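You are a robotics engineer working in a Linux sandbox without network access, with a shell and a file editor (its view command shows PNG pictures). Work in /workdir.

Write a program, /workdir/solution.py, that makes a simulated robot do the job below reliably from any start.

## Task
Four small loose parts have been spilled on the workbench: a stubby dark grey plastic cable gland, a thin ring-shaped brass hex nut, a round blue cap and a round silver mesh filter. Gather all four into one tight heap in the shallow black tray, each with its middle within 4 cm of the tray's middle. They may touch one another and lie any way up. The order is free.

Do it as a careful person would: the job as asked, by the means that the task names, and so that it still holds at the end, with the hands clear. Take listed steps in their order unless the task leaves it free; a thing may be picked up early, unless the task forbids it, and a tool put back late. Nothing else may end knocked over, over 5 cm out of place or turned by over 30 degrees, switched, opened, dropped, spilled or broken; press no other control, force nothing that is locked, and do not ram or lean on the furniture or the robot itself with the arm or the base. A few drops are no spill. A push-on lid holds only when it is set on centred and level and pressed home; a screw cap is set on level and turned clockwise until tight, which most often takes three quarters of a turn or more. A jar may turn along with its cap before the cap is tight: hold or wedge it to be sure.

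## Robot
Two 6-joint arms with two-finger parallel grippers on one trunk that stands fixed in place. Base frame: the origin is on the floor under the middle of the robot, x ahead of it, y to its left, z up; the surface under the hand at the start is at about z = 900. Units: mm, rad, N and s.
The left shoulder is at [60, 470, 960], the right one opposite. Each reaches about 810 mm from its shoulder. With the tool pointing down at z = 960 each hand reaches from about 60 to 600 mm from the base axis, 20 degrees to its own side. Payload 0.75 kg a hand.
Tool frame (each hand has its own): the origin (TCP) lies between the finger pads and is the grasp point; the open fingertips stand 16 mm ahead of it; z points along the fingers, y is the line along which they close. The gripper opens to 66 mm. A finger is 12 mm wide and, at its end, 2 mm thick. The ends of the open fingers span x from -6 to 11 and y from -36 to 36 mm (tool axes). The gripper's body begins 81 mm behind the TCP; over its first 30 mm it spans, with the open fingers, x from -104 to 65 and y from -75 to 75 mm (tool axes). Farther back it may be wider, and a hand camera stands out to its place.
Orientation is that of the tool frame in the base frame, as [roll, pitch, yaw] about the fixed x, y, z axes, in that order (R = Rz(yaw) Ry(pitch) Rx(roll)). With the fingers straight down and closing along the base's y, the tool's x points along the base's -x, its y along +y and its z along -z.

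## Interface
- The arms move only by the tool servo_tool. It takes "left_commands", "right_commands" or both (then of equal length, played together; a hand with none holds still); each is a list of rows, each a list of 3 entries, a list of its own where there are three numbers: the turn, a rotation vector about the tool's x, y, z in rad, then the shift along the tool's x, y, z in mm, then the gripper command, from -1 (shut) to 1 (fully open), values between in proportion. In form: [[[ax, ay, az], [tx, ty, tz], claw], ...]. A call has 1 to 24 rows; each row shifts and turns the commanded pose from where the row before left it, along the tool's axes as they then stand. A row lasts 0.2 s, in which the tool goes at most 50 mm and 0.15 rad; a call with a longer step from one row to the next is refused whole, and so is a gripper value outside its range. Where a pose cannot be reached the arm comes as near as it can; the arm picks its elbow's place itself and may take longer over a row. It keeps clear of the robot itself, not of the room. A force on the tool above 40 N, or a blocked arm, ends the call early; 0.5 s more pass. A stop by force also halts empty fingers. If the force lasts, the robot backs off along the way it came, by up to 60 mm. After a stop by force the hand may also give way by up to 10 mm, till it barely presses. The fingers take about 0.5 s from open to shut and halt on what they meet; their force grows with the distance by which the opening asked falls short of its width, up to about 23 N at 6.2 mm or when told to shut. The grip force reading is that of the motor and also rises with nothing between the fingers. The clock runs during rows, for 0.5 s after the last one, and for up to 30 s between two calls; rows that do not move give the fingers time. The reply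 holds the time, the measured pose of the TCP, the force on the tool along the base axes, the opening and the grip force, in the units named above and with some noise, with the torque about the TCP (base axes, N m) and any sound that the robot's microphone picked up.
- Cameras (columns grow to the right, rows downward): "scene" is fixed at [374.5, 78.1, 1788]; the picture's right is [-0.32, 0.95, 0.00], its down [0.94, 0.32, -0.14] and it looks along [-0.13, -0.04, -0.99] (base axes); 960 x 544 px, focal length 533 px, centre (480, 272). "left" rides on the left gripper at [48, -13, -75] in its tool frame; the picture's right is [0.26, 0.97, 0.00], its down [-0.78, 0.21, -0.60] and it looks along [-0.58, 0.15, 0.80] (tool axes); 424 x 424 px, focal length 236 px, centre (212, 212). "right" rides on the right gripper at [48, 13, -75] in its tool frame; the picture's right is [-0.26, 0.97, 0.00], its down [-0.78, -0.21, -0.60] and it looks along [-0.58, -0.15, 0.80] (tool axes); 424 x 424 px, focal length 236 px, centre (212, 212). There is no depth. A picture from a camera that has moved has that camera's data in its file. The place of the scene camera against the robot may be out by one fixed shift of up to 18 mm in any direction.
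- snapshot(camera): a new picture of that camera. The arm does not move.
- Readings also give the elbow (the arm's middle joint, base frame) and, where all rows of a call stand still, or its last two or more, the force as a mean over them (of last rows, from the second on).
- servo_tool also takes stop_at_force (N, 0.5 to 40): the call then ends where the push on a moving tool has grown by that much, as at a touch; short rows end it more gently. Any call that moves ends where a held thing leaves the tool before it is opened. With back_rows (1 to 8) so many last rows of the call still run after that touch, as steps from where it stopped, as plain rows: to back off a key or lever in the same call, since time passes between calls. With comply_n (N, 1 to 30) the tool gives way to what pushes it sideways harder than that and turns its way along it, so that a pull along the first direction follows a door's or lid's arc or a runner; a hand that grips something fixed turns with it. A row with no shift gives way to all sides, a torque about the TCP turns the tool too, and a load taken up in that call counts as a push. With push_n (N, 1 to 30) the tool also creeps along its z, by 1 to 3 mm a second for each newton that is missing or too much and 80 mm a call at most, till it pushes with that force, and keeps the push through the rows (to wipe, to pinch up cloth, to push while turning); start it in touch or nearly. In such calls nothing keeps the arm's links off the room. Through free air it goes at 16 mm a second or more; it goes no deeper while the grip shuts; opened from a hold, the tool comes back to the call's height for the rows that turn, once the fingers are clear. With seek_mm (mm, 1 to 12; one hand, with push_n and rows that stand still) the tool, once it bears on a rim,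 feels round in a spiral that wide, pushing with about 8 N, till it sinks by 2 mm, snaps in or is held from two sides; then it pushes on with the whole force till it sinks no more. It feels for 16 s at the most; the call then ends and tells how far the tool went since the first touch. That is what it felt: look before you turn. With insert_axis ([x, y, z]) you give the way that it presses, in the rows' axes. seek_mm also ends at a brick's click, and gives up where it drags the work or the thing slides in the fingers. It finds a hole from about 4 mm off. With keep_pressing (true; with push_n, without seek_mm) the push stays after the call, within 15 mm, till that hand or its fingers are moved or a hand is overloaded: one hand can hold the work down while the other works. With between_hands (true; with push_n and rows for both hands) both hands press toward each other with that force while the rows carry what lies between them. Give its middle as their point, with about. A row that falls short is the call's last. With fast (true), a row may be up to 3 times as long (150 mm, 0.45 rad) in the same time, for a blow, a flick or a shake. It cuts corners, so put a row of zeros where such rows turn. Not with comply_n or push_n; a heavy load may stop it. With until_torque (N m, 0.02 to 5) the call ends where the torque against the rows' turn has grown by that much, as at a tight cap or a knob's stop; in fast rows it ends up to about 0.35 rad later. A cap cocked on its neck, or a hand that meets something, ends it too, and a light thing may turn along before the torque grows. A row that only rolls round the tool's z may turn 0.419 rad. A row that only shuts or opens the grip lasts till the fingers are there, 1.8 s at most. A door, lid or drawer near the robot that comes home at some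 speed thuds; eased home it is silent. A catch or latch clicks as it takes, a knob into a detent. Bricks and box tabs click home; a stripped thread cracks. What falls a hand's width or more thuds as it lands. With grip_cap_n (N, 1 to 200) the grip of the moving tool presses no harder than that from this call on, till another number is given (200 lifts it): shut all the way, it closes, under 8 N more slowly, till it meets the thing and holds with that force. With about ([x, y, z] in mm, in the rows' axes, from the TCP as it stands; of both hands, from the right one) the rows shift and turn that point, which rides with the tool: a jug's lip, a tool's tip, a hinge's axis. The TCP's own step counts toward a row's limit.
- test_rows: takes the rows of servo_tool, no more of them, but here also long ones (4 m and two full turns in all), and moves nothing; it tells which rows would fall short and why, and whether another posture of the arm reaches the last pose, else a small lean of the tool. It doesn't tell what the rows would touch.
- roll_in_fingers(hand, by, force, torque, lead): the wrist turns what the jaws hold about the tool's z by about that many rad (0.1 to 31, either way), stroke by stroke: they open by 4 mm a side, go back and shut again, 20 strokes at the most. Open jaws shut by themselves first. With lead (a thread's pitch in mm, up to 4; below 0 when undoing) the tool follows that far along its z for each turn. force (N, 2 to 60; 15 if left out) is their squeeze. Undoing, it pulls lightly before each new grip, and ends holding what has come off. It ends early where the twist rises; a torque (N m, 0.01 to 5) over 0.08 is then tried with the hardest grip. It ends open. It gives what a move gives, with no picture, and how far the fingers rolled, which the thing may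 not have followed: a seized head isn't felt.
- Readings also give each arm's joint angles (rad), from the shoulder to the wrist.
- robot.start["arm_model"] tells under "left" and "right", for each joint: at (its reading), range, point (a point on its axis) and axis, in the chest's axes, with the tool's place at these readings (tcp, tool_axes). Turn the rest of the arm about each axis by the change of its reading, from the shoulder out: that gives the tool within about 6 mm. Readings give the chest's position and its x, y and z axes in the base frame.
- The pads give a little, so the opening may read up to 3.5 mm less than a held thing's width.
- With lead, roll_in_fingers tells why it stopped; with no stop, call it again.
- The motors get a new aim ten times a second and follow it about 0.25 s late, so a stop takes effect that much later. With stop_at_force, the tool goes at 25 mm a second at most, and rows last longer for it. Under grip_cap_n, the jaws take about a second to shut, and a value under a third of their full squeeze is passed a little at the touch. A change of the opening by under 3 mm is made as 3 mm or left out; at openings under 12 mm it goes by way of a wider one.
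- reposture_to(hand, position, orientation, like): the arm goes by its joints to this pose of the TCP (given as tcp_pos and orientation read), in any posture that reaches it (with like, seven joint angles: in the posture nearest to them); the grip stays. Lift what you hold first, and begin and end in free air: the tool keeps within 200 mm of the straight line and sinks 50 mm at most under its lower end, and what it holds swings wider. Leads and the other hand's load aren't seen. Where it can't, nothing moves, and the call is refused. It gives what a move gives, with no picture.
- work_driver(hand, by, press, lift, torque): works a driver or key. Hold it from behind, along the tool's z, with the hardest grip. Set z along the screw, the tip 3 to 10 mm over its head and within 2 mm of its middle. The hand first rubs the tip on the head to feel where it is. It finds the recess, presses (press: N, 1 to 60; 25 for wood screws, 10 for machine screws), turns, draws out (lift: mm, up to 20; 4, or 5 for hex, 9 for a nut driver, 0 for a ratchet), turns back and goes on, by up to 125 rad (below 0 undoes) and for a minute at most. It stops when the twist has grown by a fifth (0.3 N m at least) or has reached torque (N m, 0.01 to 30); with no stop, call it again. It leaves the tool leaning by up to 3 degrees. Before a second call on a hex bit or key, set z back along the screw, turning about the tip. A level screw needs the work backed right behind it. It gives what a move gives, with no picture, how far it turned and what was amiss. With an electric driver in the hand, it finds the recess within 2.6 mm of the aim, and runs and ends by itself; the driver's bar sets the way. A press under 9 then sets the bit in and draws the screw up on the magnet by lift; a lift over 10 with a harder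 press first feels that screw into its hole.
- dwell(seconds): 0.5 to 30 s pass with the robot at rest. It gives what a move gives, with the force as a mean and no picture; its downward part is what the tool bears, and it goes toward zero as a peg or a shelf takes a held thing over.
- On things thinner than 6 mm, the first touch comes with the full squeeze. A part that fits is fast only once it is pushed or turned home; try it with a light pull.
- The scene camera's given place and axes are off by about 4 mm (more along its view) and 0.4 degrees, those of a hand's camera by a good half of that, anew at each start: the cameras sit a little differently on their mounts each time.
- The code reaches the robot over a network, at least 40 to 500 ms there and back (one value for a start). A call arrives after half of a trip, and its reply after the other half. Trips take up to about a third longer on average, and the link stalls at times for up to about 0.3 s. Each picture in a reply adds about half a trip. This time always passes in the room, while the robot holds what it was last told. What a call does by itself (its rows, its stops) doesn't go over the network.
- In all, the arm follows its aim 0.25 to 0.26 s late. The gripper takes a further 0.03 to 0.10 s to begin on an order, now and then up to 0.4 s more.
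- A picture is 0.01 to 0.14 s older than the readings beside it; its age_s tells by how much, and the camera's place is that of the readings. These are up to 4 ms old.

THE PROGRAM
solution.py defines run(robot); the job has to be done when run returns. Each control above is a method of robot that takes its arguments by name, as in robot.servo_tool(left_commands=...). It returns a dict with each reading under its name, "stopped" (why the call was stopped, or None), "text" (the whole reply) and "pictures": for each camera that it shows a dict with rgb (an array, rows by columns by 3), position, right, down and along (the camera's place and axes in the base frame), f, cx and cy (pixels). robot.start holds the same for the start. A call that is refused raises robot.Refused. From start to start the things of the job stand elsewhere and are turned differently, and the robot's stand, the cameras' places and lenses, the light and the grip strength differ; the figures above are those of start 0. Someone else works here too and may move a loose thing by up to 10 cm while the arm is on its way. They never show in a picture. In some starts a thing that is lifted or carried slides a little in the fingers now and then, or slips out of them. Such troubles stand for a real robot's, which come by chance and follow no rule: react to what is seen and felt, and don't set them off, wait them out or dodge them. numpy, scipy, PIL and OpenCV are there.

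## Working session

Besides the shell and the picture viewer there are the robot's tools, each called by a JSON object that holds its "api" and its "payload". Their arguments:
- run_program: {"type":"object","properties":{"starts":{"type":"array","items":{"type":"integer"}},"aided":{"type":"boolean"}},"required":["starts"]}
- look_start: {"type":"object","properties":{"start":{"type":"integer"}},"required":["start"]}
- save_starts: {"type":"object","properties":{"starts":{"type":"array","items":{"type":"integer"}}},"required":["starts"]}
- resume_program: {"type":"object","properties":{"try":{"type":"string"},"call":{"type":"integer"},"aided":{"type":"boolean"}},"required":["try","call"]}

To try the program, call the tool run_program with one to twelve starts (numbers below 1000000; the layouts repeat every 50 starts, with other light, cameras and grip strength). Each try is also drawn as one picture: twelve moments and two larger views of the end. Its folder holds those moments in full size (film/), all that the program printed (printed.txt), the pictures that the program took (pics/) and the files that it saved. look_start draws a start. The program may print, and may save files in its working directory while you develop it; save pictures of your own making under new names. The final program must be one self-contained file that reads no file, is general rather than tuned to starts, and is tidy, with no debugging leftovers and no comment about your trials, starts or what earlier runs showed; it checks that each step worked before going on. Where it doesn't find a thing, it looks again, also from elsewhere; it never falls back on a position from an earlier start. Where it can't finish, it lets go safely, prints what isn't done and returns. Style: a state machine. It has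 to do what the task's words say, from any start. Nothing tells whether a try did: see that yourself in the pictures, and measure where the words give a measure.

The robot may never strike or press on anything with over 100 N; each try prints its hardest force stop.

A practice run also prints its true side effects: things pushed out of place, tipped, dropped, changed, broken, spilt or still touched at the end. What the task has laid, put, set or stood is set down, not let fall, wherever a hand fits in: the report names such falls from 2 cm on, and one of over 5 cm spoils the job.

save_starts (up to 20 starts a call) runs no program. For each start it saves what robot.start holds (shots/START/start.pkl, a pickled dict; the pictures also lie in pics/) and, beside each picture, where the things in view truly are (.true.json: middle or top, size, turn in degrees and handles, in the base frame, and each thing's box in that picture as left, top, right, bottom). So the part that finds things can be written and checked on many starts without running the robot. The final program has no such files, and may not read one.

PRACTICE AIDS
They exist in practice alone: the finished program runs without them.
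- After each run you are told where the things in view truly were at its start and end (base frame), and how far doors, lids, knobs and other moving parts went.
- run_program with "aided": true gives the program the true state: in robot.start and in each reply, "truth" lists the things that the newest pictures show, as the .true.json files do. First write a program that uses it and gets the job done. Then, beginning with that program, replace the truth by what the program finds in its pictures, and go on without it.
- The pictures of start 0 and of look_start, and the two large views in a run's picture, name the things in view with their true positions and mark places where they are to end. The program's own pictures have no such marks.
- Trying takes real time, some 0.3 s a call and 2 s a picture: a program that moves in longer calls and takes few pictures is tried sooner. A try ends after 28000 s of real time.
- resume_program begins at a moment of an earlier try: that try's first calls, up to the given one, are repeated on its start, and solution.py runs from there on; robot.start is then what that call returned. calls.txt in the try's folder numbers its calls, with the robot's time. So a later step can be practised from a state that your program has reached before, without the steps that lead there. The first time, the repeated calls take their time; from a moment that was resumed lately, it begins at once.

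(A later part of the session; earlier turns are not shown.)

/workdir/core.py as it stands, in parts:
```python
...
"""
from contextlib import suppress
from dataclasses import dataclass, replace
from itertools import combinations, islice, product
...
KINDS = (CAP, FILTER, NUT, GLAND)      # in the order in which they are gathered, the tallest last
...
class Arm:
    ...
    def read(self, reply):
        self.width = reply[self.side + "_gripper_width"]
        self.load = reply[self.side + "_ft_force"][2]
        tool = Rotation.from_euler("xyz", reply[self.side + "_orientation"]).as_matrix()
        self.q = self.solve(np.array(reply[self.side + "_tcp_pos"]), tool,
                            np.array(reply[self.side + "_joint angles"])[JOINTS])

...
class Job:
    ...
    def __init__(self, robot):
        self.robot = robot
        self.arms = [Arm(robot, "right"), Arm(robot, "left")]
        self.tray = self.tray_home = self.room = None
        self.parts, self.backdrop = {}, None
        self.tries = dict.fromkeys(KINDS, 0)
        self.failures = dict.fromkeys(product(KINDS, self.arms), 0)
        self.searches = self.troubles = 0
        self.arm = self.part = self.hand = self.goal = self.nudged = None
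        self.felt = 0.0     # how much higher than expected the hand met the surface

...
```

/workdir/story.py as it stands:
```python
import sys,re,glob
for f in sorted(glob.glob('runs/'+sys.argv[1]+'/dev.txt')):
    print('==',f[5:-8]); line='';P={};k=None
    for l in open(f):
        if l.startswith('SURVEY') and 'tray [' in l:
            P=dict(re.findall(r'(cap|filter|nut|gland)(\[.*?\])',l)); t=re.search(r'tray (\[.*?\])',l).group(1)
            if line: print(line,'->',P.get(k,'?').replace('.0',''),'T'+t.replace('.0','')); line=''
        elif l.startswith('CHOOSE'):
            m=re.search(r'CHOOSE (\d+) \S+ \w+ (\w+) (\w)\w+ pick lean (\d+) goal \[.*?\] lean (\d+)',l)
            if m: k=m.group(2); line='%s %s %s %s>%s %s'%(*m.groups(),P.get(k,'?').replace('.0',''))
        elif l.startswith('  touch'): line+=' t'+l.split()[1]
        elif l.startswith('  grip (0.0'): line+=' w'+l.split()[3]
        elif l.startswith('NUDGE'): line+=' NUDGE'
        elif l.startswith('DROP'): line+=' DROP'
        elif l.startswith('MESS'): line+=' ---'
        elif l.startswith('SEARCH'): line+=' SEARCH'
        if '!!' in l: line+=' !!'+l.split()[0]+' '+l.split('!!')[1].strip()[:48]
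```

```bash
cd /workdir && python3 story.py '020*' | cut -c1-180; grep -h -B1 -A22 "CHOOSE.*filter" runs/020_start67/dev.txt | grep -E "sight|CHOOSE|grip \(0" | cut -c1-100 | sed -n 8,36p
```

```text
== 020_start52
3 cap r 0>16 [-118, -15] t1.8 w30.2 t0.7 -> [-14, 23] T[439, -11]
37 filter r 0>16 [29, -158] t0.6 w23.1 DROP -> [58, -104] T[439, -11]
57 filter r 8>16 [58, -104] t1.0 w9.2 DROP -> [45, -39] T[439, -11]
77 nut l 0>20 [22, 166] t-0.9 w30.2 t1.3 -> [-17, -19] T[439, -11]
110 filter r 16>18 [46, -40] t1.5 w23.0 DROP -> [64, 25] T[439, -10]
131 filter l 26>42 [64, 25] t-3.5 NUDGE -> [51, 22] T[436, -13]
151 gland l 0>28 [-131, 116] t-0.0 w18.3 t3.2 -> [23, 11] T[437, -13]
180 filter r 28>16 [51, 23] t2.9 t2.9 t2.6 w0.0 !!GRASP the mesh filter is not in the jaws -> [53, 20] T[444, -11]
218 cap l 10>14 [-30, 27] t0.1 w29.5 t-0.0 -> [-19, 22] T[447, -10]
245 filter r 30>16 [52, 20] t-3.9 NUDGE -> [53, 20] T[449, -9]
261 filter r 30>18 [53, 20] !!APPROACH the mesh filter is not where it was seen -> [53, 20] T[449, -9]
268 filter l 26>46 [53, 20] t0.8 w23.0 t0.7 -> [15, -15] T[453, -10]
== 020_start64
3 cap r 0>0 [-67, -162] t1.1 w29.5 t3.2 -> [-17, 22] T[360, -34]
33 filter r 0>0 [-10, -217] t1.2 w22.8 DROP -> [62, -106] T[359, -34]
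54 filter r 0>0 [62, -106] t1.8 w23.3 DROP -> ? T[359, -34]
73 nut l 0>14 [50, 189] t1.4 t1.5 w30.5 t-0.2 -> [-18, -19] T[358, -34]
117 filter r 6>0 [79, -30] t-2.6 NUDGE -> [70, -29] T[359, -34]
133 filter r 4>0 [70, -29] t2.1 w22.8 DROP -> [54, -5] T[359, -35]
157 filter r 6>0 [54, -5] t1.8 w22.8 t-0.2 -> [12, -21] T[359, -35]
184 gland l 0>12 [-60, 256] t1.6 w18.5 t-0.6 -> [17, 18] T[359, -36]
== 020_start67
4 cap r 0>24 [-114, -130] t0.4 w30.3 t2.5 -> [-17, 14] T[419, 40]
34 filter r 0>22 [-79, -224] t0.1 w23.1 DROP -> [-29, -138] T[419, 40]
54 filter r 0>22 [-29, -138] t0.6 w23.1 DROP -> [49, 2] T[419, 40]
73 nut l 0>10 [75, 224] t0.4 w30.3 t0.8 -> [-11, -23] T[421, 40]
102 gland l 0>8 [-6, 173] t0.3 w18.4 t1.0 -> [18, 20] T[421, 40]
130 filter l 14>22 [48, 2] t0.7 w9.5 !!GRASP stopped in row 2 (left hand): the held thing lef t3.1 -> [57, 12] T[424, 36]
153 filter l 16>18 [57, 12] t-6.2 NUDGE -> [58, 6] T[427, 34]
169 filter l 18>20 [58, 6] t1.1 w0.0 !!GRASP the mesh filter is not in the jaws -> ? T[428, 34]
192 filter r 30>24 ? t-2.6 NUDGE -> [47, -15] T[431, 26]
207 filter r 26>22 [47, -15] t2.0 !!STRADDLE the mesh filter is not where it was seen -> [47, -15] T[431, 26]
223 filter r 26>22 [47, -15] t-11.5 NUDGE -> [44, -18] T[431, 26]
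246 filter r 26>22 [44, -18] t0.3 t0.2 w22.4 DROP -> [28, -16] T[436, 27]
== 020_start70
4 cap r 0>24 [-146, -234] t0.3 w30.4 t0.8 -> [-16, 19] T[444, 22]
36 filter r 0>22 [-36, -273] t0.9 w22.9 -> [-17, -244] T[444, 22]
55 filter r 0>22 [-17, -244] t1.1 w22.9 DROP -> [18, -161] T[444, 22]
75 filter r 0>22 [18, -161] t1.1 w22.9 DROP -> [5, -72] T[444, 22]
94 filter r 10>22 [5, -72] t-10.5 NUDGE -> [14, -63] T[445, 29]
114 nut l 0>16 [48, 196] t-0.2 w30.4 t1.3 -> [-9, -25] T[445, 28]
146 gland l 0>24 [-68, 187] t0.1 w18.5 t3.3 -> [21, 18] T[446, 28]
173 filter r 14>26 [14, -63] t-11.2 NUDGE -> [15, -61] T[446, 28]
193 filter r 16>26 [15, -61] t1.2 w22.4 t0.0 -> [28, -12] T[448, 29]
  sight 60 z 900.0 [389.6, -98.2] TOPPLED 15 clarity 0.42 off [-0.7, 0.0] 
  sight 66 z 900.6 [389.1, -97.7] TOPPLED 15 clarity 0.41 off [0.7, -0.3] 
  grip (0.0,) w 23.1 12.3 tip 900.9
CHOOSE 130 t264 mesh filter left pick lean 14 goal [19.0, -18.0] lean 22 
  sight 133 z 902.0 [468.1, 41.1] TOPPLED 300 clarity 0.25 off [-18.1, -4.0] 
  sight 136 z 902.0 [468.6, 40.6] TOPPLED 300 clarity 0.23 off [-1.5, -0.1] 
  sight 143 z 902.7 [472.1, 38.6] TOPPLED 300 clarity 0.25 off [-1.9, 0.6] 
  grip (0.0,) w 9.5 13.5 tip 903.5
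CHOOSE 153 t308 mesh filter left pick lean 16 goal [19.0, -18.0] lean 18 
  sight 156 z 902.0 [491.5, 33.5] TOPPLED 0 clarity 0.24 off [-36.8, -15.5] 
CHOOSE 169 t348 mesh filter left pick lean 18 goal [19.0, -18.0] lean 20 
  sight 172 z 902.0 [484.4, 38.6] TOPPLED 180 clarity 0.30 off [-28.9, -3.6] 
  sight 175 z 902.0 [484.9, 38.6] TOPPLED 180 clarity 0.28 off [-0.5, 0.8] 
  sight 181 z 903.1 [483.9, 38.6] TOPPLED 210 clarity 0.31 off [2.1, 1.2] 
  grip (0.0,) w 0.0 16.9 tip 904.8
CHOOSE 187 t386  
CHOOSE 192 t405 mesh filter right pick lean 30 goal [23.0, -12.0] lean 24 
  sight 195 z 902.0 [459.2, 47.0] TOPPLED 270 clarity 0.19 off [-46.2, 0.6] 
CHOOSE 207 t441 mesh filter right pick lean 26 goal [19.0, -18.0] lean 22 
  sight 210 z 902.0 [480.0, 12.8] TOPPLED 315 clarity 0.26 off [-36.5, 2.0] 
  sight 213 z 902.0 [481.0, 10.8] TOPPLED 315 clarity 0.21 off [-0.4, -2.2] 
  sight 219 z 904.0 [481.0, 10.8] TOPPLED 315 clarity 0.11 off [2.5, 1.9] the mesh filter is not whe
CHOOSE 223 t479 mesh filter right pick lean 26 goal [19.0, -18.0] lean 22 
  sight 230 z 902.0 [479.0, 11.3] TOPPLED 315 clarity 0.24 off [-32.5, 0.5] 
CHOOSE 246 t528 mesh filter right pick lean 26 goal [19.0, -18.0] lean 22 
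  sight 249 z 902.0 [474.5, 7.4] TOPPLED 285 clarity 0.27 off [-32.4, 2.4] 
  sight 253 z 902.0 [473.0, 8.9] TOPPLED 240 clarity 0.21 off [-1.6, 1.2] 
  sight 260 z 902.3 [471.5, 7.4] TOPPLED 330 clarity 0.19 off [2.7, 2.1] 
```

```bash
cd /workdir && python3 - <<'EOF'
s = open('core.py').read()
def rep(a, b, n=1):
    global s
    assert s.count(a) == n, (a, s.count(a))
    s = s.replace(a, b)
rep("from contextlib import suppress\n", "from collections import Counter\nfrom contextlib import suppress\n")
rep('''        self.tries = dict.fromkeys(KINDS, 0)
        self.failures = dict.fromkeys(product(KINDS, self.arms), 0)
''', '''        self.tries = Counter()      # by kind
        self.failures = Counter()   # by kind and arm
''')
open('core.py', 'w').write(s)
import ast
t=ast.parse(s)
names=[n.id for n in ast.walk(t) if isinstance(n,ast.Name) and isinstance(n.ctx,ast.Load)]+[n.attr for n in ast.walk(t) if isinstance(n,ast.Attribute) and isinstance(n.ctx,ast.Load)]
defs=[n.name for n in ast.walk(t) if isinstance(n,(ast.FunctionDef,ast.ClassDef))]+[n.id for n in ast.walk(t) if isinstance(n,ast.Name) and isinstance(n.ctx,ast.Store)]+[n.attr for n in ast.walk(t) if isinstance(n,ast.Attribute) and isinstance(n.ctx,ast.Store)]+[a.asname or a.name for n in ast.walk(t) if isinstance(n,(ast.Import,ast.ImportFrom)) for a in n.names]
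print('unused:',sorted(set(defs)-set(names)))
EOF
cp core.py solution.py; awk 'length>120' solution.py; grep -nE "open\(|pickle|truth|start [0-9]|trial|debug" solution.py; sed -n 17,86p solution.py
```

```text
unused: ['_', '__init__']
from scipy.spatial.transform import Rotation

# ---------------------------------------------------------------- the things

BENCH_Z = 900.0
WORK_AREA = ((190.0, -540.0), (690.0, 580.0))
TRAY_HALF = np.array([88.0, 70.0])
TRAY_RIM = 12.0
TRAY_WALL = 3.0
TRAY_FLOOR = 2.0
SLOT_RADIUS = 26.0      # the parts are set on a circle this wide round the tray's middle
HEAP_RADIUS = 40.0


@dataclass(frozen=True)
class Kind:
    name: str
    colour: str
    radius: float
    width: float        # between the jaws
    height: float
    leeway: float       # how far its middle may be from where it is seen
    quarter: int        # its side of the heap
    rings: tuple        # outline, as (radius, height, corners)
    circles: tuple      # further edges that show from above, as (radius, height)

    @property
    def hexagonal(self):
        return self.rings[0][2] == 6


NUT = Kind("brass nut", "brass", 18.0, 31.0, 6.0, 4.0, 2, ((17.7, 0, 6), (17.7, 6, 6)), ((12.5, 6),))
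CAP = Kind("blue cap", "blue", 15.5, 30.5, 11.0, 4.0, 1, ((15.2, 0, 24), (15.2, 11, 24)), ())
FILTER = Kind("mesh filter", "dark", 12.0, 24.0, 11.0, 6.0, 3, ((12.0, 0, 24), (12.0, 3, 24)), ((7.5, 3),))
GLAND = Kind("cable gland", "dark", 11.0, 19.0, 20.0, 7.0, 0, ((11.0, 0, 6), (11.0, 12, 6), (7.5, 20, 24)),
             ((7.5, 20), (2.7, 20)))
KINDS = (CAP, FILTER, NUT, GLAND)      # in the order in which they are gathered, the tallest last

# The filter may also rest on its dome and on the edge of its washer, which then slopes.
TOPPLED_SLOPE = np.radians(45)
TOPPLED_HEIGHT = 8.0
TOPPLED_DOME = ((7.2, 0), (6.5, -5), (3.5, -7.5))

# ---------------------------------------------------------------- the robot

JOINTS = [0, 1, 3, 4, 5, 6]
FULL_OPENING = 66.0
WRIST_TO_TCP = 200.0
MAX_STRETCH = 575.0     # shoulder to wrist, with the elbow still well bent
MAX_LEAN = np.radians(48)
MAX_PLACING_LEAN = np.radians(40)
MAX_TILT = np.radians(24)       # of the tall gland, between picking it up and setting it down
FINGERTIP = 18.0        # tool z at which the fingers meet a surface
GRIP_POINT = np.array([4.0, 0.0, 13.0])     # tool frame; goes on the part's axis
GRIP_FORCE = 14.0
GRIP_MARGINS = (16.0, 9.0)      # by how much the jaws open wider than a part; less where there is no room
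RELEASE_MARGIN = 9.0
CARRY_HEIGHT = 36.0
NUDGE = 25.0            # how far a cramped part is drawn into the open
TRAVEL_Z = 1090.0
VIEWPOINTS = ((18, 290, 12), (-12, 290, 22), (3, 330, 16), (-24, 270, 12))      # swing, distance, least lean
MAX_TRIES = 10          # for each part
MAX_TROUBLES = 24
MAX_SEARCHES = 3
UP = np.array([0.0, 0.0, 1.0])

# By how many degrees each joint trails its command, moving forwards and backwards.
LAG_FORWARDS = np.array([0.15, 0.45, 0.7, 0.15, 0.1, 0.15])
LAG_BACKWARDS = np.array([-0.15, 0.6, -0.2, -0.15, -0.4, -0.15])
LAG_PER_REACH = np.array([0.0, -0.0046, 0.0, 0.0, 0.0, 0.0])    # more, moving backwards, for each mm of reach
```

{"api": "run_program", "payload": {"starts": [30,31,32,33,34,35,36,37,38,39]}}

```text
start 30: the program ran to its end; ended at 217 s after 116 calls; force stops 0; side effects: none; picture: runs/021_start30/film.png
truly, at the start (base frame, mm): brass back nut middle [420.0, 191.0, 903.0], turned 139.0 degrees; antistatic tray top [458.0, 30.0, 902.0], turned -93.0 degrees; cable gland middle [484.0, 258.0, 910.0], turned 119.0 degrees; thread cap middle [338.0, 89.0, 905.0], turned -139.0 degrees; mesh filter middle [401.0, -238.0, 905.0], turned -23.0 degrees; antistatic tray middle [458.0, 30.0, 906.0], turned -93.0 degrees; flash button middle [577.0, -243.0, 943.0], slid to -0.0 (shut 0.0, open 2.0); programmer lid middle [649.0, -200.0, 959.0], turned to -0.0 degrees (shut 0.0, open 105.0); board programmer middle [635.0, -200.0, 927.0], turned -90.0 degrees; display lens middle [628.0, 162.0, 904.0], turned 145.0 degrees
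truly, at the end (base frame, mm): brass back nut middle [440.0, 12.0, 905.0], turned 95.0 degrees; antistatic tray top [458.0, 29.0, 902.0], turned -92.0 degrees; cable gland middle [478.0, 46.0, 912.0], turned 124.0 degrees; thread cap middle [442.0, 48.0, 907.0], turned -131.0 degrees; mesh filter middle [481.0, 14.0, 907.0], turned -7.0 degrees; bench scale tare button middle [569.0, -685.0, 919.0], slid to -0.0 (shut 0.0, open 2.0); top stock drawer middle [499.0, -720.0, 779.0], slid to 0.0 (shut 0.0, open 475.0); bench scale middle [655.0, -630.0, 909.0], turned -90.0 degrees; printed meter cover middle [665.0, 523.0, 928.0], turned 2.0 degrees; measuring jug middle [640.0, -900.0, 977.0], turned -90.0 degrees
truly, parts that move: flash button slides from 0 (shut) to 2 (open) mm: -0 at the start, -0 to -0 on the way, -0 at the end; programmer lid turns from 0 (shut) to 105 (open) degrees: -0 at the start, -0 to -0 on the way, -0 at the end; meter power button slides from 0 (shut) to 1 (open) mm: -0 at the start, -0 to -0 on the way, -0 at the end; bench scale tare button slides from 0 (shut) to 2 (open) mm: -0 at the start, -0 to -0 on the way, -0 at the end; top stock drawer slides from 0 (shut) to 475 (open) mm: 0 at the start, 0 to 0 on the way, 0 at the end
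All four parts are in the heap.

start 31: the program ran to its end; ended at 216 s after 129 calls; force stops 0; side effects: none; picture: runs/021_start31/film.png
truly, at the start (base frame, mm): brass back nut middle [437.0, 186.0, 903.0], turned 136.0 degrees; antistatic tray top [488.0, -56.0, 902.0], turned -63.0 degrees; cable gland middle [377.0, 88.0, 910.0], turned -34.0 degrees; thread cap middle [347.0, 4.0, 905.0], turned 26.0 degrees; mesh filter middle [346.0, -198.0, 905.0], turned -95.0 degrees; antistatic tray middle [488.0, -56.0, 906.0], turned -63.0 degrees; flash button middle [627.0, -293.0, 943.0], slid to -0.0 (shut 0.0, open 2.0)
truly, at the end (base frame, mm): brass back nut middle [476.0, -82.0, 905.0], turned 87.0 degrees; antistatic tray top [492.0, -59.0, 902.0], turned -63.0 degrees; cable gland middle [514.0, -44.0, 912.0], turned 5.0 degrees; thread cap middle [478.0, -37.0, 907.0], turned 13.0 degrees; mesh filter middle [509.0, -76.0, 907.0], turned -100.0 degrees; bench scale tare button middle [619.0, -735.0, 919.0], slid to -0.0 (shut 0.0, open 2.0); top stock drawer middle [549.0, -770.0, 779.0], slid to 0.0 (shut 0.0, open 475.0)
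truly, parts that move: flash button slides from 0 (shut) to 2 (open) mm: -0 at the start, -0 to -0 on the way, -0 at the end; bench scale tare button slides from 0 (shut) to 2 (open) mm: -0 at the start, -0 to -0 on the way, -0 at the end; top stock drawer slides from 0 (shut) to 475 (open) mm: 0 at the start, 0 to 0 on the way, 0 at the end; programmer lid turns from 0 (shut) to 105 (open) degrees: -0 at the start, -0 to -0 on the way, -0 at the end; right double base unit door turns from 0 (shut) to 108 (open) degrees: 0 at the start, 0 to 0 on the way, 0 at the end; red vent tap turns from 0 (shut) to 90 (open) degrees: 90 at the start, 90 to 90 on the way, 90 at the end; meter power button slides from 0 (shut) to 1 (open) mm: -0 at the start, -0 to -0 on the way, -0 at the end; hand pump plunger slides from 0 (shut) to 35 (open) mm: -0 at the start, -0 to -0 on the way, -0 at the end
All four parts are in the heap.

start 32: the program ran to its end; ended at 197 s after 117 calls; force stops 0; side effects: none; picture: runs/021_start32/film.png
truly, at the start (base frame, mm): brass back nut middle [434.0, 343.0, 903.0], turned 176.0 degrees; antistatic tray top [447.0, 73.0, 902.0], turned 83.0 degrees; cable gland middle [471.0, 252.0, 910.0], turned -34.0 degrees; thread cap middle [324.0, 89.0, 905.0], turned -98.0 degrees; mesh filter middle [349.0, -136.0, 905.0], turned -84.0 degrees; antistatic tray middle [447.0, 73.0, 906.0], turned 83.0 degrees; display lens middle [628.0, 162.0, 904.0], turned 145.0 degrees; programmer lid middle [649.0, -200.0, 959.0], turned to -0.0 degrees (shut 0.0, open 105.0); board programmer middle [635.0, -200.0, 927.0], turned -90.0 degrees
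truly, at the end (base frame, mm): brass back nut middle [430.0, 53.0, 905.0], turned 166.0 degrees; antistatic tray top [447.0, 72.0, 902.0], turned 83.0 degrees; cable gland middle [463.0, 93.0, 912.0], turned -67.0 degrees; thread cap middle [427.0, 88.0, 907.0], turned -89.0 degrees; mesh filter middle [471.0, 60.0, 907.0], turned -67.0 degrees; bench scale tare button middle [569.0, -685.0, 919.0], slid to -0.0 (shut 0.0, open 2.0); top stock drawer middle [499.0, -720.0, 779.0], slid to 0.0 (shut 0.0, open 475.0); bench scale middle [655.0, -630.0, 909.0], turned -90.0 degrees; measuring jug middle [640.0, -900.0, 977.0], turned -90.0 degrees; printed meter cover middle [665.0, 523.0, 928.0], turned 2.0 degrees
truly, parts that move: programmer lid turns from 0 (shut) to 105 (open) degrees: -0 at the start, -0 to -0 on the way, -0 at the end; blue rig tap lever turns from 0 (shut) to 90 (open) degrees: 0 at the start, 0 to 0 on the way, 0 at the end; flash button slides from 0 (shut) to 2 (open) mm: -0 at the start, -0 to -0 on the way, -0 at the end; meter power button slides from 0 (shut) to 1 (open) mm: -0 at the start, -0 to -0 on the way, -0 at the end; bench scale tare button slides from 0 (shut) to 2 (open) mm: -0 at the start, -0 to -0 on the way, -0 at the end; top stock drawer slides from 0 (shut) to 475 (open) mm: 0 at the start, 0 to 0 on the way, 0 at the end
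All four parts are in the heap.

start 33: the program ran to its end; ended at 236 s after 129 calls; force stops 0; side effects: none; picture: runs/021_start33/film.png
truly, at the start (base frame, mm): brass back nut middle [429.0, 288.0, 903.0], turned -180.0 degrees; antistatic tray top [456.0, 32.0, 902.0], turned 82.0 degrees; cable gland middle [310.0, 272.0, 910.0], turned -180.0 degrees; thread cap middle [303.0, 81.0, 905.0], turned 170.0 degrees; mesh filter middle [457.0, -152.0, 905.0], turned 97.0 degrees; antistatic tray middle [456.0, 32.0, 906.0], turned 82.0 degrees; display lens middle [628.0, 162.0, 904.0], turned 145.0 degrees; flash button middle [577.0, -243.0, 943.0], slid to -0.0 (shut 0.0, open 2.0); white probe lead middle [694.0, 286.0, 905.0]; printed meter cover middle [665.0, 523.0, 928.0], turned 2.0 degrees; brass check valve middle [705.0, 450.0, 925.0], turned 96.0 degrees; programmer lid middle [649.0, -200.0, 959.0], turned to -0.0 degrees (shut 0.0, open 105.0); board programmer middle [635.0, -200.0, 927.0], turned -90.0 degrees; grey printed turbine body middle [731.0, 242.0, 921.0], turned 97.0 degrees; circuit board middle [721.0, 175.0, 906.0], turned 0.0 degrees
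truly, at the end (base frame, mm): brass back nut middle [440.0, 14.0, 905.0], turned 159.0 degrees; antistatic tray top [457.0, 31.0, 902.0], turned 82.0 degrees; cable gland middle [473.0, 52.0, 912.0], turned 174.0 degrees; thread cap middle [439.0, 47.0, 907.0], turned 178.0 degrees; mesh filter middle [477.0, 18.0, 908.0], turned 108.0 degrees; bench scale tare button middle [569.0, -685.0, 919.0], slid to -0.0 (shut 0.0, open 2.0); top stock drawer middle [499.0, -720.0, 779.0], slid to 0.0 (shut 0.0, open 475.0); bench scale middle [655.0, -630.0, 909.0], turned -90.0 degrees; measuring jug middle [640.0, -900.0, 977.0], turned -90.0 degrees
truly, parts that move: flash button slides from 0 (shut) to 2 (open) mm: -0 at the start, -0 to -0 on the way, -0 at the end; programmer lid turns from 0 (shut) to 105 (open) degrees: -0 at the start, -0 to -0 on the way, -0 at the end; red vent tap turns from 0 (shut) to 90 (open) degrees: 90 at the start, 90 to 90 on the way, 90 at the end; blue rig tap lever turns from 0 (shut) to 90 (open) degrees: 0 at the start, 0 to 0 on the way, 0 at the end; bench scale tare button slides from 0 (shut) to 2 (open) mm: -0 at the start, -0 to -0 on the way, -0 at the end; top stock drawer slides from 0 (shut) to 475 (open) mm: 0 at the start, 0 to 0 on the way, 0 at the end
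All four parts are in the heap.

start 34: the program ran to its end; ended at 200 s after 119 calls; force stops 0; side effects: none; picture: runs/021_start34/film.png
truly, at the start (base frame, mm): brass back nut middle [513.0, 228.0, 903.0], turned 8.0 degrees; antistatic tray top [418.0, 56.0, 902.0], turned -102.0 degrees; cable gland middle [379.0, 184.0, 910.0], turned -121.0 degrees; thread cap middle [388.0, -197.0, 905.0], turned 92.0 degrees; mesh filter middle [423.0, -295.0, 905.0], turned 161.0 degrees; antistatic tray middle [418.0, 56.0, 906.0], turned -102.0 degrees; flash button middle [627.0, -293.0, 943.0], slid to -0.0 (shut 0.0, open 2.0)
truly, at the end (base frame, mm): brass back nut middle [403.0, 31.0, 905.0], turned -17.0 degrees; antistatic tray top [418.0, 52.0, 902.0], turned -102.0 degrees; cable gland middle [433.0, 71.0, 912.0], turned -22.0 degrees; thread cap middle [403.0, 67.0, 907.0], turned 109.0 degrees; mesh filter middle [438.0, 38.0, 907.0], turned -170.0 degrees; bench scale tare button middle [619.0, -735.0, 919.0], slid to -0.0 (shut 0.0, open 2.0); top stock drawer middle [549.0, -770.0, 779.0], slid to 0.0 (shut 0.0, open 475.0)
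truly, parts that move: flash button slides from 0 (shut) to 2 (open) mm: -0 at the start, -0 to -0 on the way, -0 at the end; top stock drawer slides from 0 (shut) to 475 (open) mm: 0 at the start, 0 to 0 on the way, 0 at the end; programmer lid turns from 0 (shut) to 105 (open) degrees: -0 at the start, -0 to -0 on the way, -0 at the end; right double base unit door turns from 0 (shut) to 108 (open) degrees: 0 at the start, 0 to 0 on the way, 0 at the end; bench scale tare button slides from 0 (shut) to 2 (open) mm: -0 at the start, -0 to -0 on the way, -0 at the end
All four parts are in the heap.

start 35: the program ran to its end; ended at 204 s after 121 calls; force stops 0; side effects: none; picture: runs/021_start35/film.png
truly, at the start (base frame, mm): brass back nut middle [449.0, 211.0, 903.0], turned 90.0 degrees; antistatic tray top [453.0, -2.0, 902.0], turned -175.0 degrees; cable gland middle [334.0, 43.0, 910.0], turned -153.0 degrees; thread cap middle [486.0, -122.0, 905.0], turned 122.0 degrees; mesh filter middle [484.0, -264.0, 905.0], turned -11.0 degrees; antistatic tray middle [453.0, -2.0, 906.0], turned -175.0 degrees; flash button middle [627.0, -293.0, 943.0], slid to -0.0 (shut 0.0, open 2.0); failed resin print middle [627.0, 914.0, 917.0], turned -65.0 degrees; programmer lid middle [700.0, -250.0, 959.0], turned to -0.0 degrees (shut 0.0, open 105.0); board programmer middle [685.0, -250.0, 927.0], turned -90.0 degrees
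truly, at the end (base frame, mm): brass back nut middle [444.0, -25.0, 905.0], turned 97.0 degrees; antistatic tray top [453.0, -3.0, 902.0], turned -175.0 degrees; cable gland middle [474.0, 14.0, 912.0], turned -170.0 degrees; thread cap middle [433.0, 10.0, 907.0], turned 133.0 degrees; mesh filter middle [473.0, -18.0, 907.0], turned 13.0 degrees; bench scale tare button middle [619.0, -735.0, 919.0], slid to -0.0 (shut 0.0, open 2.0); top stock drawer middle [549.0, -770.0, 779.0], slid to 0.0 (shut 0.0, open 475.0)
truly, parts that move: flash button slides from 0 (shut) to 2 (open) mm: -0 at the start, -0 to -0 on the way, -0 at the end; programmer lid turns from 0 (shut) to 105 (open) degrees: -0 at the start, -0 to -0 on the way, -0 at the end; bench scale tare button slides from 0 (shut) to 2 (open) mm: -0 at the start, -0 to -0 on the way, -0 at the end; hand pump plunger slides from 0 (shut) to 35 (open) mm: -0 at the start, -0 to -0 on the way, -0 at the end; red vent tap turns from 0 (shut) to 90 (open) degrees: 90 at the start, 90 to 90 on the way, 90 at the end; right double base unit door turns from 0 (shut) to 108 (open) degrees: 0 at the start, 0 to 0 on the way, 0 at the end; brass union nut turns from 0 (shut) to 360 (open) degrees: -0 at the start, -0 to -0 on the way, -0 at the end; top stock drawer slides from 0 (shut) to 475 (open) mm: 0 at the start, 0 to 0 on the way, 0 at the end
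All four parts are in the heap.

start 36: the program ran to its end; ended at 205 s after 125 calls; force stops 0; side effects: none; picture: runs/021_start36/film.png
truly, at the start (base frame, mm): brass back nut middle [564.0, 168.0, 903.0], turned 9.0 degrees; antistatic tray top [391.0, 141.0, 902.0], turned -87.0 degrees; cable gland middle [331.0, 278.0, 910.0], turned -71.0 degrees; thread cap middle [396.0, -80.0, 905.0], turned 63.0 degrees; mesh filter middle [505.0, -48.0, 905.0], turned -4.0 degrees; antistatic tray middle [391.0, 141.0, 906.0], turned -87.0 degrees; flash button middle [627.0, -243.0, 943.0], slid to -0.0 (shut 0.0, open 2.0); display lens middle [678.0, 162.0, 904.0], turned 145.0 degrees
truly, at the end (base frame, mm): brass back nut middle [381.0, 118.0, 905.0], turned -88.0 degrees; antistatic tray top [393.0, 139.0, 902.0], turned -87.0 degrees; cable gland middle [410.0, 161.0, 912.0], turned -128.0 degrees; thread cap middle [373.0, 156.0, 907.0], turned 72.0 degrees; mesh filter middle [417.0, 127.0, 907.0], turned 2.0 degrees; bench scale tare button middle [619.0, -685.0, 919.0], slid to -0.0 (shut 0.0, open 2.0); top stock drawer middle [549.0, -720.0, 779.0], slid to 0.0 (shut 0.0, open 475.0)
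truly, parts that move: flash button slides from 0 (shut) to 2 (open) mm: -0 at the start, -0 to -0 on the way, -0 at the end; top stock drawer slides from 0 (shut) to 475 (open) mm: 0 at the start, 0 to 0 on the way, 0 at the end; programmer lid turns from 0 (shut) to 105 (open) degrees: -0 at the start, -0 to -0 on the way, -0 at the end; hand pump plunger slides from 0 (shut) to 35 (open) mm: -0 at the start, -0 to -0 on the way, -0 at the end; right double base unit door turns from 0 (shut) to 108 (open) degrees: 0 at the start, 0 to 0 on the way, 0 at the end; red vent tap turns from 0 (shut) to 90 (open) degrees: 90 at the start, 90 to 90 on the way, 90 at the end; ribbed union nut turns from 0 (shut) to 360 (open) degrees: 0 at the start, 0 to 0 on the way, 0 at the end; meter power button slides from 0 (shut) to 1 (open) mm: -0 at the start, -0 to -0 on the way, -0 at the end
All four parts are in the heap.

start 37: the program ran to its end; ended at 192 s after 116 calls; force stops 0; side effects: none; picture: runs/021_start37/film.png
truly, at the start (base frame, mm): brass back nut middle [367.0, 197.0, 903.0], turned -56.0 degrees; antistatic tray top [433.0, 24.0, 902.0], turned -85.0 degrees; cable gland middle [295.0, 64.0, 910.0], turned -98.0 degrees; thread cap middle [340.0, -190.0, 905.0], turned 66.0 degrees; mesh filter middle [454.0, -139.0, 905.0], turned 138.0 degrees; antistatic tray middle [433.0, 24.0, 906.0], turned -85.0 degrees; flash button middle [577.0, -293.0, 943.0], slid to -0.0 (shut 0.0, open 2.0); display lens middle [628.0, 112.0, 904.0], turned 145.0 degrees; programmer lid middle [650.0, -250.0, 959.0], turned to -0.0 degrees (shut 0.0, open 105.0); board programmer middle [635.0, -250.0, 927.0], turned -90.0 degrees
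truly, at the end (base frame, mm): brass back nut middle [417.0, 4.0, 905.0], turned -87.0 degrees; antistatic tray top [433.0, 24.0, 902.0], turned -84.0 degrees; cable gland middle [451.0, 41.0, 912.0], turned -57.0 degrees; thread cap middle [417.0, 41.0, 907.0], turned 78.0 degrees; mesh filter middle [452.0, 8.0, 907.0], turned 151.0 degrees; bench scale tare button middle [569.0, -735.0, 919.0], slid to -0.0 (shut 0.0, open 2.0); top stock drawer middle [499.0, -770.0, 779.0], slid to 0.0 (shut 0.0, open 475.0); red vent tap middle [622.0, -492.0, 953.0], turned to 90.0 degrees (shut 0.0, open 90.0); bench scale middle [655.0, -680.0, 909.0], turned -90.0 degrees
truly, parts that move: flash button slides from 0 (shut) to 2 (open) mm: -0 at the start, -0 to -0 on the way, -0 at the end; programmer lid turns from 0 (shut) to 105 (open) degrees: -0 at the start, -0 to -0 on the way, -0 at the end; red vent tap turns from 0 (shut) to 90 (open) degrees: 90 at the start, 90 to 90 on the way, 90 at the end; hand pump plunger slides from 0 (shut) to 35 (open) mm: -0 at the start, -0 to -0 on the way, -0 at the end; right double base unit door turns from 0 (shut) to 108 (open) degrees: 0 at the start, 0 to 0 on the way, 0 at the end; bench scale tare button slides from 0 (shut) to 2 (open) mm: -0 at the start, -0 to -0 on the way, -0 at the end; top stock drawer slides from 0 (shut) to 475 (open) mm: 0 at the start, 0 to 0 on the way, 0 at the end
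All four parts are in the heap.

start 38: the program ran to its end; ended at 215 s after 119 calls; force stops 0; side effects: none; picture: runs/021_start38/film.png
truly, at the start (base frame, mm): brass back nut middle [412.0, 228.0, 903.0], turned -154.0 degrees; antistatic tray top [488.0, -22.0, 902.0], turned -80.0 degrees; cable gland middle [372.0, 33.0, 910.0], turned -86.0 degrees; thread cap middle [358.0, -166.0, 905.0], turned -73.0 degrees; mesh filter middle [462.0, -147.0, 905.0], turned 86.0 degrees; antistatic tray middle [488.0, -22.0, 906.0], turned -80.0 degrees; flash button middle [627.0, -293.0, 943.0], slid to -0.0 (shut 0.0, open 2.0); programmer lid middle [700.0, -250.0, 959.0], turned to -0.0 degrees (shut 0.0, open 105.0); board programmer middle [685.0, -250.0, 927.0], turned -90.0 degrees
truly, at the end (base frame, mm): brass back nut middle [474.0, -44.0, 905.0], turned -161.0 degrees; antistatic tray top [490.0, -22.0, 902.0], turned -80.0 degrees; cable gland middle [510.0, -8.0, 912.0], turned -43.0 degrees; thread cap middle [472.0, -5.0, 907.0], turned -61.0 degrees; mesh filter middle [508.0, -39.0, 907.0], turned 30.0 degrees; bench scale tare button middle [619.0, -735.0, 919.0], slid to -0.0 (shut 0.0, open 2.0); top stock drawer middle [549.0, -770.0, 779.0], slid to 0.0 (shut 0.0, open 475.0)
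truly, parts that move: flash button slides from 0 (shut) to 2 (open) mm: -0 at the start, -0 to -0 on the way, -0 at the end; programmer lid turns from 0 (shut) to 105 (open) degrees: -0 at the start, -0 to -0 on the way, -0 at the end; hand pump plunger slides from 0 (shut) to 35 (open) mm: -0 at the start, -0 to -0 on the way, -0 at the end; right double base unit door turns from 0 (shut) to 108 (open) degrees: 0 at the start, 0 to 0 on the way, 0 at the end; bench scale tare button slides from 0 (shut) to 2 (open) mm: -0 at the start, -0 to -0 on the way, -0 at the end; top stock drawer slides from 0 (shut) to 475 (open) mm: 0 at the start, 0 to 0 on the way, 0 at the end
All four parts are in the heap.

start 39: the program ran to its end; ended at 224 s after 129 calls; force stops 0; side effects: none; picture: runs/021_start39/film.png
truly, at the start (base frame, mm): brass back nut middle [428.0, 335.0, 903.0], turned 114.0 degrees; antistatic tray top [450.0, -31.0, 902.0], turned 89.0 degrees; cable gland middle [385.0, 126.0, 910.0], turned -16.0 degrees; thread cap middle [286.0, 103.0, 905.0], turned -130.0 degrees; mesh filter middle [280.0, -151.0, 905.0], turned 142.0 degrees; antistatic tray middle [450.0, -31.0, 906.0], turned 89.0 degrees; display lens middle [628.0, 162.0, 904.0], turned 145.0 degrees; flash button middle [577.0, -243.0, 943.0], slid to -0.0 (shut 0.0, open 2.0); white probe lead middle [694.0, 286.0, 905.0]; probe lead plug middle [699.0, 215.0, 905.0], turned 176.0 degrees; circuit board middle [721.0, 175.0, 906.0], turned 0.0 degrees; grey printed turbine body middle [731.0, 243.0, 921.0], turned 97.0 degrees; programmer lid middle [650.0, -200.0, 959.0], turned to -0.0 degrees (shut 0.0, open 105.0); board programmer middle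 [635.0, -200.0, 927.0], turned -90.0 degrees; brass check valve middle [705.0, 450.0, 925.0], turned 96.0 degrees; four-pin plug middle [767.0, 102.0, 905.0], turned 20.0 degrees
truly, at the end (base frame, mm): brass back nut middle [433.0, -51.0, 905.0], turned 80.0 degrees; antistatic tray top [448.0, -28.0, 902.0], turned 89.0 degrees; cable gland middle [471.0, -15.0, 912.0], turned 25.0 degrees; thread cap middle [436.0, -12.0, 907.0], turned -180.0 degrees; mesh filter middle [465.0, -47.0, 907.0], turned -172.0 degrees; bench scale tare button middle [569.0, -685.0, 919.0], slid to -0.0 (shut 0.0, open 2.0); top stock drawer middle [499.0, -720.0, 779.0], slid to 0.0 (shut 0.0, open 475.0); bench scale middle [655.0, -630.0, 909.0], turned -90.0 degrees; measuring jug middle [640.0, -900.0, 977.0], turned -90.0 degrees; printed meter cover middle [665.0, 523.0, 928.0], turned 2.0 degrees
truly, parts that move: flash button slides from 0 (shut) to 2 (open) mm: -0 at the start, -0 to -0 on the way, -0 at the end; programmer lid turns from 0 (shut) to 105 (open) degrees: -0 at the start, -0 to -0 on the way, -0 at the end; red vent tap turns from 0 (shut) to 90 (open) degrees: 90 at the start, 90 to 90 on the way, 90 at the end; blue rig tap lever turns from 0 (shut) to 90 (open) degrees: 0 at the start, 0 to 0 on the way, 0 at the end; brass union nut turns from 0 (shut) to 360 (open) degrees: -0 at the start, -0 to -0 on the way, -0 at the end; right double base unit door turns from 0 (shut) to 108 (open) degrees: 0 at the start, 0 to 0 on the way, 0 at the end; bench scale tare button slides from 0 (shut) to 2 (open) mm: -0 at the start, -0 to -0 on the way, -0 at the end; top stock drawer slides from 0 (shut) to 475 (open) mm: 0 at the start, 0 to 0 on the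 way, 0 at the end
All four parts are in the heap.
```

```bash
cd /workdir && cmp core.py solution.py && wc -l solution.py && ls runs | tail -12 && ls runs/021_start30
```

```text
1152 solution.py
020_start67
020_start70
021_start30
021_start31
021_start32
021_start33
021_start34
021_start35
021_start36
021_start37
021_start38
021_start39
calls.txt
film
film.png
pics
printed.txt
solution.py
```

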